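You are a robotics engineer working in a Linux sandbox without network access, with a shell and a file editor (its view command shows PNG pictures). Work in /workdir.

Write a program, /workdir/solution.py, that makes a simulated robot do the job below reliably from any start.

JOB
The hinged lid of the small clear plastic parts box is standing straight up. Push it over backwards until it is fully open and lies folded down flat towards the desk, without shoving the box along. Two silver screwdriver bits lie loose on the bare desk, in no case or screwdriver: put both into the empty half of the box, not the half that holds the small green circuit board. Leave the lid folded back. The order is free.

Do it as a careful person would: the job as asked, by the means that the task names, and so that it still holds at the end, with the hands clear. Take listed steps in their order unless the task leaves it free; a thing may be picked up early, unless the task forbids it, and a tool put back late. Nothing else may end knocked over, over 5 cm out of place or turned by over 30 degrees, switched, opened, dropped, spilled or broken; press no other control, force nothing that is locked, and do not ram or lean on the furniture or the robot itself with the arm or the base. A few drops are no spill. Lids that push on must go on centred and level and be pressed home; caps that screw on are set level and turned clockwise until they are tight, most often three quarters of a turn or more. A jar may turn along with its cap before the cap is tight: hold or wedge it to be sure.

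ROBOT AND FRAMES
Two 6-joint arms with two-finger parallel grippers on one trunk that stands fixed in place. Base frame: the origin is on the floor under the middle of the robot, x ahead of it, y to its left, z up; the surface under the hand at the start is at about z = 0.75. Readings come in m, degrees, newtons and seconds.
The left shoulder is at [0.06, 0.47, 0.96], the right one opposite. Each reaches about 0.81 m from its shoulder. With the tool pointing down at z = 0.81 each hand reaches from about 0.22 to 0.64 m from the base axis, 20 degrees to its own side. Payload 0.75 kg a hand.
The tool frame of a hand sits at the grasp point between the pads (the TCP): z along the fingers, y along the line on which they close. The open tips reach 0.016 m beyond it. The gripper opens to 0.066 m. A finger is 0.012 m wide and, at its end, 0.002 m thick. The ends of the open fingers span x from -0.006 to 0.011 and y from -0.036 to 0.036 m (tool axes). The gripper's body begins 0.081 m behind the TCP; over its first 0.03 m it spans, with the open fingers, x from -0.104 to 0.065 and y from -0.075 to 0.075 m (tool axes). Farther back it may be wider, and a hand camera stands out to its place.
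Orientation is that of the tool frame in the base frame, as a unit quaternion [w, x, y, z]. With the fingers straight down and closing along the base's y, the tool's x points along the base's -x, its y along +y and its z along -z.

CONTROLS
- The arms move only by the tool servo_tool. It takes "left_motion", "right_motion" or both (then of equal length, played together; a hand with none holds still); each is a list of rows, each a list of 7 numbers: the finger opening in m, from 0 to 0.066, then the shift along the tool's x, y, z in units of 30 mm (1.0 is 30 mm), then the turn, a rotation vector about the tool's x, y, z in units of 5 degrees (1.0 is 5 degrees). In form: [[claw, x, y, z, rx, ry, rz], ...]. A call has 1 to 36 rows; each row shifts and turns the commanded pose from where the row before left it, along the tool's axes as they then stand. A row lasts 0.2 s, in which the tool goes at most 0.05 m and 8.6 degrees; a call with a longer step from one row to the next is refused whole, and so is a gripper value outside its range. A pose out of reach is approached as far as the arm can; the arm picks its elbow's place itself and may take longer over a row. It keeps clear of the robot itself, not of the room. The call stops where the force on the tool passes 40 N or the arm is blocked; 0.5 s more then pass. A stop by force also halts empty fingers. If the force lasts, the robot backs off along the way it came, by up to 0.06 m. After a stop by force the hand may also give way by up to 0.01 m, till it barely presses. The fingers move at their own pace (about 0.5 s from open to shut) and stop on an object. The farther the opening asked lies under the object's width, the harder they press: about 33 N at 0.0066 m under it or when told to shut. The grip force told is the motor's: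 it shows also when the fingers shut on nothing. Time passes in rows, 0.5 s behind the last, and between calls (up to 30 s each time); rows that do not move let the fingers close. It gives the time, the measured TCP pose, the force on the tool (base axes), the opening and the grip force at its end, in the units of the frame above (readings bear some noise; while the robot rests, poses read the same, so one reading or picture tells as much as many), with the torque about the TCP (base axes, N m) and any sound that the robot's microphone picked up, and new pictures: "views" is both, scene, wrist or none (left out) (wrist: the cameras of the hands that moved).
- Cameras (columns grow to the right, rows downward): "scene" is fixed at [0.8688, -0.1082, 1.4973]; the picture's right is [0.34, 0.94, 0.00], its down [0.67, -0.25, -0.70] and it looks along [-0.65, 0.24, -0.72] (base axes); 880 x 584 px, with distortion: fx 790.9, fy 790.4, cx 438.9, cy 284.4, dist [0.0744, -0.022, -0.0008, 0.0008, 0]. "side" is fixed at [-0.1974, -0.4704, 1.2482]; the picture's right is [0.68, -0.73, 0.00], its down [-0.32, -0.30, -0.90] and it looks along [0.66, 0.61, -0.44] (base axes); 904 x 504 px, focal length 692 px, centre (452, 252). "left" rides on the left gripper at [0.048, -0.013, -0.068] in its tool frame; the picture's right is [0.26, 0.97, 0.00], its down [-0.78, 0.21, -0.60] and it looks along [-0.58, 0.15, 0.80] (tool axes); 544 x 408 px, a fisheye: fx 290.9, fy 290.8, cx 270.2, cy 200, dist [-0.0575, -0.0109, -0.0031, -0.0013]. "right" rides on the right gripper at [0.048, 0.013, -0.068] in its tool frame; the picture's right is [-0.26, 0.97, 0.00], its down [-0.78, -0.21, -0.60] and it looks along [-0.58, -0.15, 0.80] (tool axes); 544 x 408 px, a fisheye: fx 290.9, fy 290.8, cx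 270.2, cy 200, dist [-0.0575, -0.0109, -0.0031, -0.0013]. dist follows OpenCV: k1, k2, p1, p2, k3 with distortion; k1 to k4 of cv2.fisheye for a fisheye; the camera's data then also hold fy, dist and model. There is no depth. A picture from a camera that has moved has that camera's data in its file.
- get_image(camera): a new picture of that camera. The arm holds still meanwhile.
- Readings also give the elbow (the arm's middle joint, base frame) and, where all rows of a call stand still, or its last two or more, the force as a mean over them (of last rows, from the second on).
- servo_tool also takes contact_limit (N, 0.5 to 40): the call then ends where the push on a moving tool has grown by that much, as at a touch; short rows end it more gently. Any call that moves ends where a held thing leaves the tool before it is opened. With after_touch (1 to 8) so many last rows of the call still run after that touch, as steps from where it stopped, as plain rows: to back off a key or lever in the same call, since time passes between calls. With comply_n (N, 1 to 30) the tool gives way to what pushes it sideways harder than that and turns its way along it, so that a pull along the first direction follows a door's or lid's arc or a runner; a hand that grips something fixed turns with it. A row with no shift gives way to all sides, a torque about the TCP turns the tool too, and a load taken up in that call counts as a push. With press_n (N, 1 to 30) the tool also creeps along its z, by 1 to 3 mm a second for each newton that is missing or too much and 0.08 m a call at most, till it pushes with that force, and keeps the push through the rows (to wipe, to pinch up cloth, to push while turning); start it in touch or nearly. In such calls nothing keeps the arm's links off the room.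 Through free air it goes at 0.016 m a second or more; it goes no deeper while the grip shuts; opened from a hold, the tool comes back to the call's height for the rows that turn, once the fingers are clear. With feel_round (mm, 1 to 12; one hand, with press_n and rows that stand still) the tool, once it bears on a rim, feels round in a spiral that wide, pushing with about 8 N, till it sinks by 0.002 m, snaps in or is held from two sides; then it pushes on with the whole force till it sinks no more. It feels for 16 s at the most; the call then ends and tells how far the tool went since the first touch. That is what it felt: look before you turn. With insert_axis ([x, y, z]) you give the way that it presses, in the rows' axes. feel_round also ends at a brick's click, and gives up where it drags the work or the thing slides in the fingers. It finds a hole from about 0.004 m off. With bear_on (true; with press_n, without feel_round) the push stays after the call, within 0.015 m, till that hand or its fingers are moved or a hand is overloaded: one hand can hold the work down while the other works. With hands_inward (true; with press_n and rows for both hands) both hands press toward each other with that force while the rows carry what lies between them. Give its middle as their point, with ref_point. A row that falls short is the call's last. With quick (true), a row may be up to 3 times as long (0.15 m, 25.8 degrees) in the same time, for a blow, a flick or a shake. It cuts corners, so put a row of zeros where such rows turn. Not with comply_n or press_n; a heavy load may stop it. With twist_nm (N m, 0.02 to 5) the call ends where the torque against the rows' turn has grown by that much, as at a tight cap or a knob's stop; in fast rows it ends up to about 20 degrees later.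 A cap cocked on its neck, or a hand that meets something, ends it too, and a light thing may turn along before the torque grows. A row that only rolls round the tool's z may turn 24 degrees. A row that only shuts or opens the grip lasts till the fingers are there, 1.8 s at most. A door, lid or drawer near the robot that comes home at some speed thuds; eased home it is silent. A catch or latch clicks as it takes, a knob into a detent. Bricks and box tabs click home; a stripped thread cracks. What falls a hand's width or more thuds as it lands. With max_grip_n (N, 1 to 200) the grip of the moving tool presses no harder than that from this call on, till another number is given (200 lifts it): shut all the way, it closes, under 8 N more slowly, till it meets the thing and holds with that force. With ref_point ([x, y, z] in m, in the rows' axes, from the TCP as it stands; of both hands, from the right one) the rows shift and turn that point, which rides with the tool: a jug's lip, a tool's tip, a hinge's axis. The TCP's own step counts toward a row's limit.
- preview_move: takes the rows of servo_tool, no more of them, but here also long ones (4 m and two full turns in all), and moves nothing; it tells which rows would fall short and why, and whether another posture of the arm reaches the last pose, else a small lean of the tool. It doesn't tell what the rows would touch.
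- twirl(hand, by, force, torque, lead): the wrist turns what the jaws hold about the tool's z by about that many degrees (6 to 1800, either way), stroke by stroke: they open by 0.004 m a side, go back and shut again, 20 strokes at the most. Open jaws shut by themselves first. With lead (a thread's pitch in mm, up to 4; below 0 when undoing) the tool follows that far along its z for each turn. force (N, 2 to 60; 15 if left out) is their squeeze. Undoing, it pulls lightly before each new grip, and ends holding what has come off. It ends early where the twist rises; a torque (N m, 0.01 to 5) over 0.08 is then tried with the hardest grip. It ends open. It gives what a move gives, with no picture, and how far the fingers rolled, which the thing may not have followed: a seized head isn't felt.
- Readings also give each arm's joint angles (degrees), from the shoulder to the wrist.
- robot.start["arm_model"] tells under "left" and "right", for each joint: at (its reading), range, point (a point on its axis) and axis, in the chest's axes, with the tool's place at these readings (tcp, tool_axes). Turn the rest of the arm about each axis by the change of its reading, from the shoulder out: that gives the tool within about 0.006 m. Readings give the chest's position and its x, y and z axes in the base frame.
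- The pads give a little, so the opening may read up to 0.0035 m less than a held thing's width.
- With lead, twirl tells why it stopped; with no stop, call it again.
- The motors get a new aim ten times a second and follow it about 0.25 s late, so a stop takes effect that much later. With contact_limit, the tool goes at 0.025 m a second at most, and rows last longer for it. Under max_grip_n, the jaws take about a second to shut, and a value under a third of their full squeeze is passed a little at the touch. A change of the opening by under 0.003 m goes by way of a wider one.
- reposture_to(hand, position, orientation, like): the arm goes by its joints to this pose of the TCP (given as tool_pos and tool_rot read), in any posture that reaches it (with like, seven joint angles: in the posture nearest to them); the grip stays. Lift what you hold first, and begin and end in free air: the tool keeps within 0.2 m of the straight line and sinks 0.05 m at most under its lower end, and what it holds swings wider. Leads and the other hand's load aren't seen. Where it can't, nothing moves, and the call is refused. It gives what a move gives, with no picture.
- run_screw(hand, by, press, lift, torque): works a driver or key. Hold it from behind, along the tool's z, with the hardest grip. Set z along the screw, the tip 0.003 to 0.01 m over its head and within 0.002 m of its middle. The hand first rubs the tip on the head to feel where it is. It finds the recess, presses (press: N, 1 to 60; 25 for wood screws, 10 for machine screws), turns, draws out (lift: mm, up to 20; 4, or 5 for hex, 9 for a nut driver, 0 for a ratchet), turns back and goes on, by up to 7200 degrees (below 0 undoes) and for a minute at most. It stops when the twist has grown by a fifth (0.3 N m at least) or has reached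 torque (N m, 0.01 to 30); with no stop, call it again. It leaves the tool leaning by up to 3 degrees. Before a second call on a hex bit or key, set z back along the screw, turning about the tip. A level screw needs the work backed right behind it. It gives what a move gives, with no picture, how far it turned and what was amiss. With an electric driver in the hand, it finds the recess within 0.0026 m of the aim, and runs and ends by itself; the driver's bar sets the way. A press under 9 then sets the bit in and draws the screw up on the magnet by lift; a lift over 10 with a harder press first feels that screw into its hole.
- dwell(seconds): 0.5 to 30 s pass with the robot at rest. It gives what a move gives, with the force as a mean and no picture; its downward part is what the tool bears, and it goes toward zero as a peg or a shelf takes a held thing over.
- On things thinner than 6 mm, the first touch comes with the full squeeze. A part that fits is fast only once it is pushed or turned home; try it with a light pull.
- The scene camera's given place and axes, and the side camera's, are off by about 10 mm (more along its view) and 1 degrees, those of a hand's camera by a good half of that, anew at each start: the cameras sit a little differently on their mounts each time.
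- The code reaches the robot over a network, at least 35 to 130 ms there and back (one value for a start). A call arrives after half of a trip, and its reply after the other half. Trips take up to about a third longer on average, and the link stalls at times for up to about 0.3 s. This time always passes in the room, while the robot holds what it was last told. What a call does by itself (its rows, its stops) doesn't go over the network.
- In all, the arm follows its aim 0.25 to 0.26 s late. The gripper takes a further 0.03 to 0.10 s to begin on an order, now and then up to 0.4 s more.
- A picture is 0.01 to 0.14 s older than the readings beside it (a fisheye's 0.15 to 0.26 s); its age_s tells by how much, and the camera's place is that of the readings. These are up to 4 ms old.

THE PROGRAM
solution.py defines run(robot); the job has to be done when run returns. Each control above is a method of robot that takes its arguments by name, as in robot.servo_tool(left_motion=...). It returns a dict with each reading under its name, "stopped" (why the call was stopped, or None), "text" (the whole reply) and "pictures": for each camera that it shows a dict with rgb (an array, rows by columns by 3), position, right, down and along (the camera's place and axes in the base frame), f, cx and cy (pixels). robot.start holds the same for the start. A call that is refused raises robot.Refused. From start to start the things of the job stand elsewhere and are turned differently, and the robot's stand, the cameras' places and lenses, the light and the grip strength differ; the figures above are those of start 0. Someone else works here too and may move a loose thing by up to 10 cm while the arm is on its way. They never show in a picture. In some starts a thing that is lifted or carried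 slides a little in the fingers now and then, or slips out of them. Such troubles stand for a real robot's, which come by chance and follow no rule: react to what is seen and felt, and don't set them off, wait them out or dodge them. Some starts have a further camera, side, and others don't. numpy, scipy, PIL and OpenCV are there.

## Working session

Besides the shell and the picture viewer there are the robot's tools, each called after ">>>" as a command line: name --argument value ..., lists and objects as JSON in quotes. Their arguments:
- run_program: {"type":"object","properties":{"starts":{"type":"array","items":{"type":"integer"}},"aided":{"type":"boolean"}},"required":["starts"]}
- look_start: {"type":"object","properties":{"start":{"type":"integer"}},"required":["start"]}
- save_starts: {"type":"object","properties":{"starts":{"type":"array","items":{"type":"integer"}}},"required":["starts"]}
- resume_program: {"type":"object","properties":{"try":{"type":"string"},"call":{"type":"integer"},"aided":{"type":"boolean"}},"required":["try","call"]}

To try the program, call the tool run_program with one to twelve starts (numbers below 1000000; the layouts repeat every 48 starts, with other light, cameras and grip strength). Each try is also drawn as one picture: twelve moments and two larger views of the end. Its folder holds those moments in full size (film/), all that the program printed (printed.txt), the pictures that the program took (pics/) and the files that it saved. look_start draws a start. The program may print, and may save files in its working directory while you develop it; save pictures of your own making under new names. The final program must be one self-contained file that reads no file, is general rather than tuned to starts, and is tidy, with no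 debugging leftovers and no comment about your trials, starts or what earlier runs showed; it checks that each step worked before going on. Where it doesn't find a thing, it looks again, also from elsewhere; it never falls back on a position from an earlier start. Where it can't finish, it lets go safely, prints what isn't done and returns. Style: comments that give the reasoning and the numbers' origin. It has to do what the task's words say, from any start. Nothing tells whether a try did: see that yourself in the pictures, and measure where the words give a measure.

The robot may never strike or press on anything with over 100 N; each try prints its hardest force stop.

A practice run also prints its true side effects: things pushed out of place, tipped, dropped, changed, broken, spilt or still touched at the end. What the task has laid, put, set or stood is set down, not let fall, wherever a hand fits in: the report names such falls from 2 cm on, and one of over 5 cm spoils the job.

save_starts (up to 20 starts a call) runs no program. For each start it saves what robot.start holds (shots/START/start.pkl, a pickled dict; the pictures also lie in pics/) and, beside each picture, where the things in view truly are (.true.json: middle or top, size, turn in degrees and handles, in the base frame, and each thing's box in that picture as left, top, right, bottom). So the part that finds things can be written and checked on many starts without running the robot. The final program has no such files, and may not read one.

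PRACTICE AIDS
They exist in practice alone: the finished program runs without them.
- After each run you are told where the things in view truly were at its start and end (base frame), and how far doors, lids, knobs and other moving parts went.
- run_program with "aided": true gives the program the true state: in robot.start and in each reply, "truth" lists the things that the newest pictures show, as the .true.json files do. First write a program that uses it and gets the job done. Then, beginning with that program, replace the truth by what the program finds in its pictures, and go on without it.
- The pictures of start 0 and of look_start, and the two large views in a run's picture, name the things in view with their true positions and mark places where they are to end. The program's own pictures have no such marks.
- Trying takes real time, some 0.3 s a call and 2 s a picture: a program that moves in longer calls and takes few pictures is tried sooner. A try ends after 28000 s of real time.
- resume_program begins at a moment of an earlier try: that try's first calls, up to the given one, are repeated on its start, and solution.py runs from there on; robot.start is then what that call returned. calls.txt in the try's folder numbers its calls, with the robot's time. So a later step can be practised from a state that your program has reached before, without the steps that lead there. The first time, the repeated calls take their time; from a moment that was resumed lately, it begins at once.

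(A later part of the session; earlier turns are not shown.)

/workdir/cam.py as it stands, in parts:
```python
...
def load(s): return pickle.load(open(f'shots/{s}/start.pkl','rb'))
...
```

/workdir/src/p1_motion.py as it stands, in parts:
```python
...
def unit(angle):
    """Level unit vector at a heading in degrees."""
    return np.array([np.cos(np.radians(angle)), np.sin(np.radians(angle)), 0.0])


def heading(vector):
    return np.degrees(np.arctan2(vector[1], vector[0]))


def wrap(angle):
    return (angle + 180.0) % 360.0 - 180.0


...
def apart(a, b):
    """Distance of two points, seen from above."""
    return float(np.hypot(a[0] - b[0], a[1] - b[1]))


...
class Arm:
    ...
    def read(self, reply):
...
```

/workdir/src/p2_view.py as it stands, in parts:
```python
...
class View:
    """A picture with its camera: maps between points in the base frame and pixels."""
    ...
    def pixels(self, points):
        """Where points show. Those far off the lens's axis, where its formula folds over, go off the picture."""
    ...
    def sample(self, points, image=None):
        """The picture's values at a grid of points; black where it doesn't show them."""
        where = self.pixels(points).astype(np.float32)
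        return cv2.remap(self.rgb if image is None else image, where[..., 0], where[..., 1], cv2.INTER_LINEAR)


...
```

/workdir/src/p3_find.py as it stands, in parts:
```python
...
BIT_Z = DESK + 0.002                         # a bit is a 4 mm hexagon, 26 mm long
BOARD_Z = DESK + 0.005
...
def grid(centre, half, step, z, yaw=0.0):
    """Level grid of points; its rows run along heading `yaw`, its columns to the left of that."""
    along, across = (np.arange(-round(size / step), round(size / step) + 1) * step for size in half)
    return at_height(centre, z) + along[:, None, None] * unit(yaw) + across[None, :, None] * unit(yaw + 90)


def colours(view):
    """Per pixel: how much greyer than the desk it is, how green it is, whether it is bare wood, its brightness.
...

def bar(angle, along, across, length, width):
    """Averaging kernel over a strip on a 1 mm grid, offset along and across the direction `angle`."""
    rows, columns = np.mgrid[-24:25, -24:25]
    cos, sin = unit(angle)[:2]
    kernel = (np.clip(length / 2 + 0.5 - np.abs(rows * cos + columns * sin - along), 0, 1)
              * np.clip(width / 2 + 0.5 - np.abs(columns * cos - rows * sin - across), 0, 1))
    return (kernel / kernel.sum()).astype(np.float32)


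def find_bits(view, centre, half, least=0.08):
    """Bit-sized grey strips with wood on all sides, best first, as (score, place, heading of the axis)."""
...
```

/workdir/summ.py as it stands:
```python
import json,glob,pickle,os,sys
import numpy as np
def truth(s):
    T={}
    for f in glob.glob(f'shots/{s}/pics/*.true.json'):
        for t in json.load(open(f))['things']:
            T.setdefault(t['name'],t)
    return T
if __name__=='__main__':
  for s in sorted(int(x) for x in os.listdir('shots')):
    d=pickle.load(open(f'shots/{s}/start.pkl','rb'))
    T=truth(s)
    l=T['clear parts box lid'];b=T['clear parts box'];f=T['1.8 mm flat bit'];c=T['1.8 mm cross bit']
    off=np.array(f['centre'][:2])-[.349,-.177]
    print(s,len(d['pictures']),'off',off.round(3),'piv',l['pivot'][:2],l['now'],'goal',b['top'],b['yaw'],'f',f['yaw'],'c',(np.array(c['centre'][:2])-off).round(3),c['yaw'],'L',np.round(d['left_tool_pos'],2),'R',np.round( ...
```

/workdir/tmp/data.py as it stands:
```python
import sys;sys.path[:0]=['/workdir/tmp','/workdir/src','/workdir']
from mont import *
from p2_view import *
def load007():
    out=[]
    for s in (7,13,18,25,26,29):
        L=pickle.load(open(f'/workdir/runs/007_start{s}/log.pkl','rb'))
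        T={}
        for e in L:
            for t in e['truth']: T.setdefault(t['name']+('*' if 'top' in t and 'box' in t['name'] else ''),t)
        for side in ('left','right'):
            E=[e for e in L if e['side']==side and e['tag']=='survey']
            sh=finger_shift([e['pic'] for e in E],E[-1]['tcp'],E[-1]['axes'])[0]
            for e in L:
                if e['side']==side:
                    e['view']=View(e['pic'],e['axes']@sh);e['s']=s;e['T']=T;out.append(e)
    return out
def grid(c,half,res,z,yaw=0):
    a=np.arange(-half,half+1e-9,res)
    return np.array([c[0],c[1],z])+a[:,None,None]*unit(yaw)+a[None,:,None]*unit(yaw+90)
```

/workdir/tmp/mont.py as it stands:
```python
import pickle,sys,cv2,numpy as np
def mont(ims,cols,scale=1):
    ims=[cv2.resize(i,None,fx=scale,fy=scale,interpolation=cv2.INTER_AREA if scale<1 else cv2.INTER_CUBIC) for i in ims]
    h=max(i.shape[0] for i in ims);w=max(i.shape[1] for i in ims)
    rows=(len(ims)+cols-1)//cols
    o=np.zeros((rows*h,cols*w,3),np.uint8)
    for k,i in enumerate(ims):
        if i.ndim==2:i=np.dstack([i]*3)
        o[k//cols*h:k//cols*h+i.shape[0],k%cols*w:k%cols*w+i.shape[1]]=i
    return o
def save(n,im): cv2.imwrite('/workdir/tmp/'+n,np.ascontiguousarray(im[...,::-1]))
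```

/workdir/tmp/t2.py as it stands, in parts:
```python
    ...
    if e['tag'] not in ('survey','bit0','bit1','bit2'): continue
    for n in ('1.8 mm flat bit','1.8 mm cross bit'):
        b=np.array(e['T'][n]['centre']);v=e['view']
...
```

View /workdir/tmp/a.png

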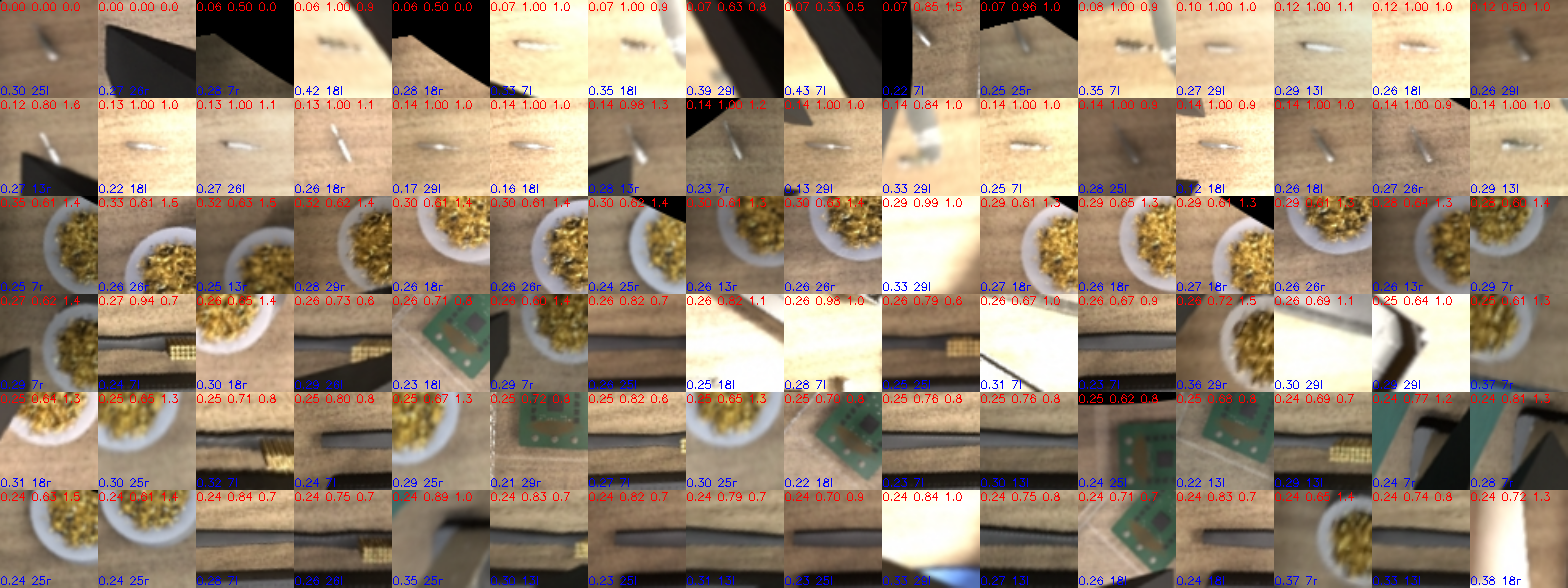

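```bash
cd /workdir && python - <<'E'
s=open('src/p3_find.py').read()
a=s.index('def bar(')
s=s[:a]+'''def find_bits(view, centre, half):
    """Small steel-grey strips with bare wood all round, clearest first."""
    points = grid(centre, half, 0.001, BIT_Z)
    grey, _, wood, brightness = view.sample(points, colours(view)).transpose(2, 0, 1)
    grey = np.where(brightness < 1, 0.4, grey)
    ground = cv2.medianBlur(np.clip(grey * 250 + 100, 0, 255).astype(np.uint8), 21) / 250.0 - 0.4
    excess = cv2.GaussianBlur(grey - np.minimum(ground, 0.15), (0, 0), 0.8)
    found = []
    for level in (0.04, 0.06, 0.09, 0.13, 0.18):
        _, labels, boxes, _ = cv2.connectedComponentsWithStats((excess > level).astype(np.uint8))
        for label in np.flatnonzero((boxes[:, 4] > 25) & (boxes[:, 2:4].max(axis=1) < 45)):
            left, top, wide, high = boxes[label, :4]
            window = np.s_[max(top - 8, 0):top + high + 8, max(left - 8, 0):left + wide + 8]
            blob = labels[window] == label
            gap = cv2.distanceTransform((~blob).astype(np.uint8), cv2.DIST_L2, 3)
            ring = (gap > 2.5) & (gap < 7)
            peak = np.percentile(excess[window][blob], 90)
            if not 0.25 < level / peak < 0.62:
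                continue
            spots = points[window][blob]
            _, axes = np.linalg.eigh(np.cov(spots[:, :2].T))
            along = spots[:, :2] @ axes[:, 1]
            length = np.ptp(along) + 0.001
            width = blob.sum() * 1e-6 / length
            place = spots.mean(axis=0)
            found.append(dict(place=place, axis=heading(axes[:, 1]), peak=peak, length=length, width=width, level=level,
                              wood=wood[window][ring].mean(), noise=np.percentile(excess[window][ring], 97),
                              bright=brightness[window][blob].mean() / (brightness[window][ring].mean() + 1),
                              bend=np.std(spots[:, :2] @ axes[:, 0])))
    return found
'''
open('src/p3_find.py','w').write(s)
E
cat > tmp/t4.py <<'E'
from data import *
from p3_find import *
import time
D=load007()
ims=[];t=time.time();n=0
pos=[];neg=[]
def ok(f): return .015<f['length']<.036 and f['width']<.009 and f['wood']>.85 and f['noise']<.5*f['peak'] and f['length']>2.2*f['width'] and f['bright']>.5
for e in D:
    if e['tag'] not in ('survey','box','bit0','bit1','bit2'): continue
    v=e['view'];n+=1
    h=v.place[2]-.75
    c=v.place+v.axes[2]*h/-v.axes[2][2]*.6
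    F=[]
    for f in find_bits(v,c,(.19,.19)):
        if ok(f) and np.linalg.norm(f['place']-v.place)<.33 and all(apart(f['place'],g['place'])>.008 for g in F): F.append(f)
    B=[np.array(e['T'][k]['centre']) for k in ('1.8 mm flat bit','1.8 mm cross bit')]
    hit=set()
    for f in F:
        d=[apart(f['place'],b) for b in B]
        f.update(im=v.sample(grid(f['place'],(.03,.03),.001,.752)).astype(np.uint8),r=np.linalg.norm(f['place']-v.place),n='%d%s'%(e['s'],e['side'][0]))
        if min(d)<.035 and np.argmin(d) not in hit: hit.add(np.argmin(d));pos.append(f)
        else: neg.append(f)
    for k,b in enumerate(B):
        px=v.pixels(b)
        if k not in hit and 60<px[0]<480 and 15<px[1]<170 and np.linalg.norm(b-v.place)<.3: pos.append(dict(peak=0,length=0,width=0,noise=0,bright=0,bend=0,r=np.linalg.norm(b-v.place),n='%d%s'%(e['s'],e['side'][0]),im=v.sample(grid(b,(.03,.03),.001,.752)).astype(np.uint8)))
print((time.time()-t)/n,len(pos),len(neg))
def tile(p):
    im=cv2.resize(p['im'],None,fx=1.6,fy=1.6)
    cv2.putText(im,'%.2f %.2f %.1f'%(p['peak'],p['noise'],p['bright']),(0,10),0,.36,(255,0,0));cv2.putText(im,'%.0fx%.1f %.1f'%(p['length']*1e3,p['width']*1e3,p['bend']*1e3),(0,21),0,.36,(255,0,0));cv2.putText(im,'%.2f %s'%(p['r'],p['n']),(0,94),0,.36,(0,0,255));return im
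pos.sort(key=lambda p:p['peak']);neg.sort(key=lambda p:-p['peak'])
P=[p for p in pos if p['peak']]
for k in ('peak','length','width','noise','bright','bend'): print(k,np.percentile([p[k] for p in P],[0,5,50,95,100]).round(4))
save('a.png',mont([tile(p) for p in pos[:16]]+[tile(p) for p in neg[:80]],16))
E
cd tmp && python t4.py
```

```text
0.04232177589878892 71 130
peak [0.1337 0.16   0.2134 0.2713 0.2981]
length [0.0176 0.0221 0.027  0.0292 0.0315]
width [0.0029 0.0032 0.0041 0.0056 0.006 ]
noise [0.0117 0.0142 0.017  0.0302 0.064 ]
bright [0.8737 0.8986 1.0447 1.2512 1.3844]
bend [0.0009 0.001  0.0013 0.0019 0.0019]
```

View /workdir/tmp/a.png

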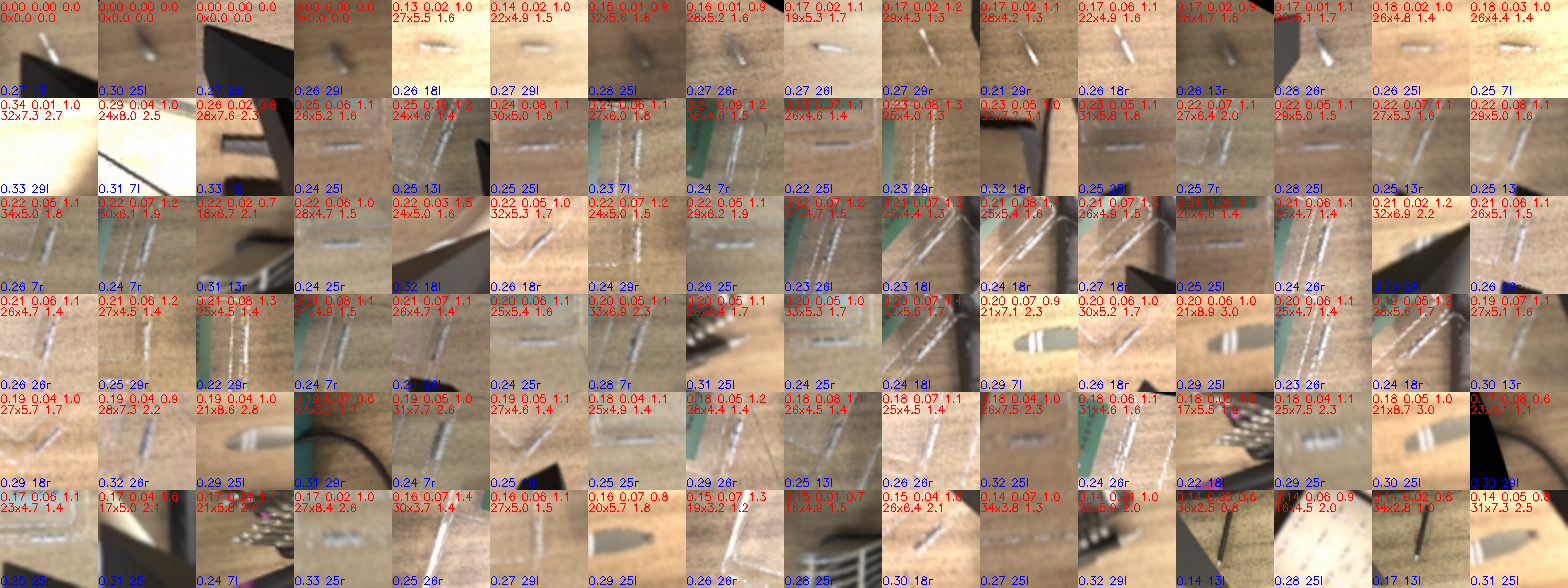

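```bash
cd /workdir && cat >> src/p3_find.py <<'E'


def find_board(view, centre, half):
    points = grid(centre, half, 0.001, BOARD_Z)
    grey, greenness, wood, brightness = view.sample(points, colours(view)).transpose(2, 0, 1)
    out = []
    for level in (0.15, 0.22, 0.3):
        mask = ((greenness > level) & (brightness > 25)).astype(np.uint8)
        mask = cv2.morphologyEx(mask, cv2.MORPH_OPEN, np.ones((2, 2)))
        for contour in cv2.findContours(cv2.morphologyEx(mask, cv2.MORPH_CLOSE, np.ones((3, 3))), cv2.RETR_EXTERNAL, cv2.CHAIN_APPROX_SIMPLE)[0]:
            (column, row), size, angle = cv2.minAreaRect(contour)
            if min(size) < 30 or max(size) > 65:
                continue
            fill = cv2.contourArea(cv2.convexHull(contour)) / np.prod(size)
            place = points[0, 0] + [row * 0.001, column * 0.001, 0]
            yaw = -angle
            patch = view.sample(grid(place, (0.03, 0.03), 0.001, BOARD_Z, yaw), colours(view))
            g = patch[10:51, 10:51, 1]
            top = np.percentile(g, 75)
            sides = [g[-15:, 8:-8].mean(), g[8:-8, -15:].mean(), g[:15, 8:-8].mean(), g[8:-8, :15].mean()]
            k = int(np.argmin(sides))
            ring = np.ones((61, 61), bool); ring[3:-3, 3:-3] = False
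            out.append(dict(place=place, yaw=wrap(yaw + 90 * k), size=size, fill=fill, level=level, top=top, margin=(np.sort(sides)[1] - min(sides)) / top,
                            blue=np.median((patch[10:51, 10:51, 0] - g)[g > .8 * top]), ring=patch[..., 2][ring].mean(), ringg=np.median(patch[..., 1][ring])))
    return out
E
cat > tmp/t5.py <<'E'
from data import *
from p3_find import *
import os;os.chdir('/workdir')
from summ import truth
D=[e for e in load007() if e['tag'] in ('survey','box','bit0')]
for s in range(60):
    d=pickle.load(open(f'shots/{s}/start.pkl','rb'));T=truth(s)
    D.append(dict(view=View(d['pictures']['scene']),T=T,s=s,side='scene'))
pos=[];neg=[];miss=[]
for e in D:
    v=e['view'];T=e['T'];yaw=T['clear parts box']['yaw'];b=np.array(T['clear parts box lid']['pivot'])-.031*unit(yaw)-.038*unit(yaw+90)
    hit=False
    for f in find_board(v,(.45,0),(.3,.55)):
        if e['side']!='scene' and np.linalg.norm(f['place']-v.place)>.36: continue
        f.update(side=e['side'],s=e['s'],d=apart(f['place'],b),dy=wrap(f['yaw']-yaw),im=v.sample(grid(f['place'],(.04,.04),.001,.755)).astype(np.uint8))
        (pos if f['d']<.06 else neg).append(f);hit|=f['d']<.06
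    if not hit and e['side']=='scene': miss.append(e['s'])
print('scene miss',miss)
for name,S in (('wrist',[p for p in pos if p['side']!='scene']),('scene',[p for p in pos if p['side']=='scene']),('neg',neg)):
  for lv in (.15,.22,.3):
    P=[p for p in S if p['level']==lv]
    print(name,lv,len(P),'wrong dir',sum(abs(p['dy'])>20 for p in P))
    if P and lv==.22:
        for k,fn in dict(lo=lambda p:min(p['size']),hi=lambda p:max(p['size']),**{k:(lambda p,k=k:p[k]) for k in ('fill','top','margin','blue','ring','ringg','d','dy')}).items(): print('  ',k,np.percentile([fn(p) for p in P],[0,5,50,95,100]).round(3))
bad=[p for p in pos if abs(p['dy'])>8 and p['level']==.22]
save('a.png',mont([p['im'] for p in bad[:40]]+[np.zeros((81,81,3),np.uint8)]+[p['im'] for p in neg if p['level']==.22][:58],20))
E
cd tmp && python t5.py
```

```text
scene miss []
wrist 0.15 50 wrong dir 6
wrist 0.22 45 wrong dir 4
   lo [31.704 34.48  43.543 46.227 46.737]
   hi [35.439 44.355 47.    48.463 56.195]
   fill [0.604 0.773 0.97  0.984 0.986]
   top [0.231 0.24  0.339 0.488 0.511]
   margin [0.075 0.136 0.309 0.406 0.484]
   blue [-0.019 -0.011  0.068  0.141  0.161]
   ring [0.27  0.495 0.881 1.    1.   ]
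   ringg [0.018 0.019 0.028 0.047 0.049]
   d [0.002 0.005 0.011 0.022 0.032]
   dy [-179.945  -24.162   -1.       3.132  174.806]
wrist 0.3 32 wrong dir 0
scene 0.15 60 wrong dir 0
scene 0.22 59 wrong dir 0
   lo [33.234 41.914 44.78  48.09  49.862]
   hi [43.    46.352 48.383 51.704 52.707]
   fill [0.623 0.935 0.96  0.978 0.987]
   top [0.224 0.298 0.556 0.608 0.628]
   margin [0.056 0.147 0.448 0.526 0.551]
   blue [-0.196 -0.178 -0.05   0.035  0.147]
   ring [0.221 0.421 0.889 1.    1.   ]
   ringg [-0.056 -0.037  0.034  0.065  0.069]
   d [0.001 0.005 0.017 0.035 0.041]
   dy [-3.    -2.565  0.036  2.331  4.565]
scene 0.3 52 wrong dir 0
neg 0.15 35 wrong dir 29
neg 0.22 35 wrong dir 33
   lo [30.    31.576 40.105 50.708 52.748]
   hi [37.673 39.126 50.989 63.46  64.587]
   fill [0.569 0.582 0.656 0.846 0.864]
   top [0.218 0.224 0.258 0.409 0.512]
   margin [0.015 0.031 0.138 0.362 0.739]
   blue [-0.122 -0.11  -0.024  0.441  0.756]
   ring [0.    0.    0.094 0.405 0.573]
   ringg [0.008 0.076 0.119 0.164 0.188]
   d [0.224 0.266 0.37  0.591 0.683]
   dy [-174.161 -145.908  -18.879  162.325  178.   ]
neg 0.3 8 wrong dir 8
```

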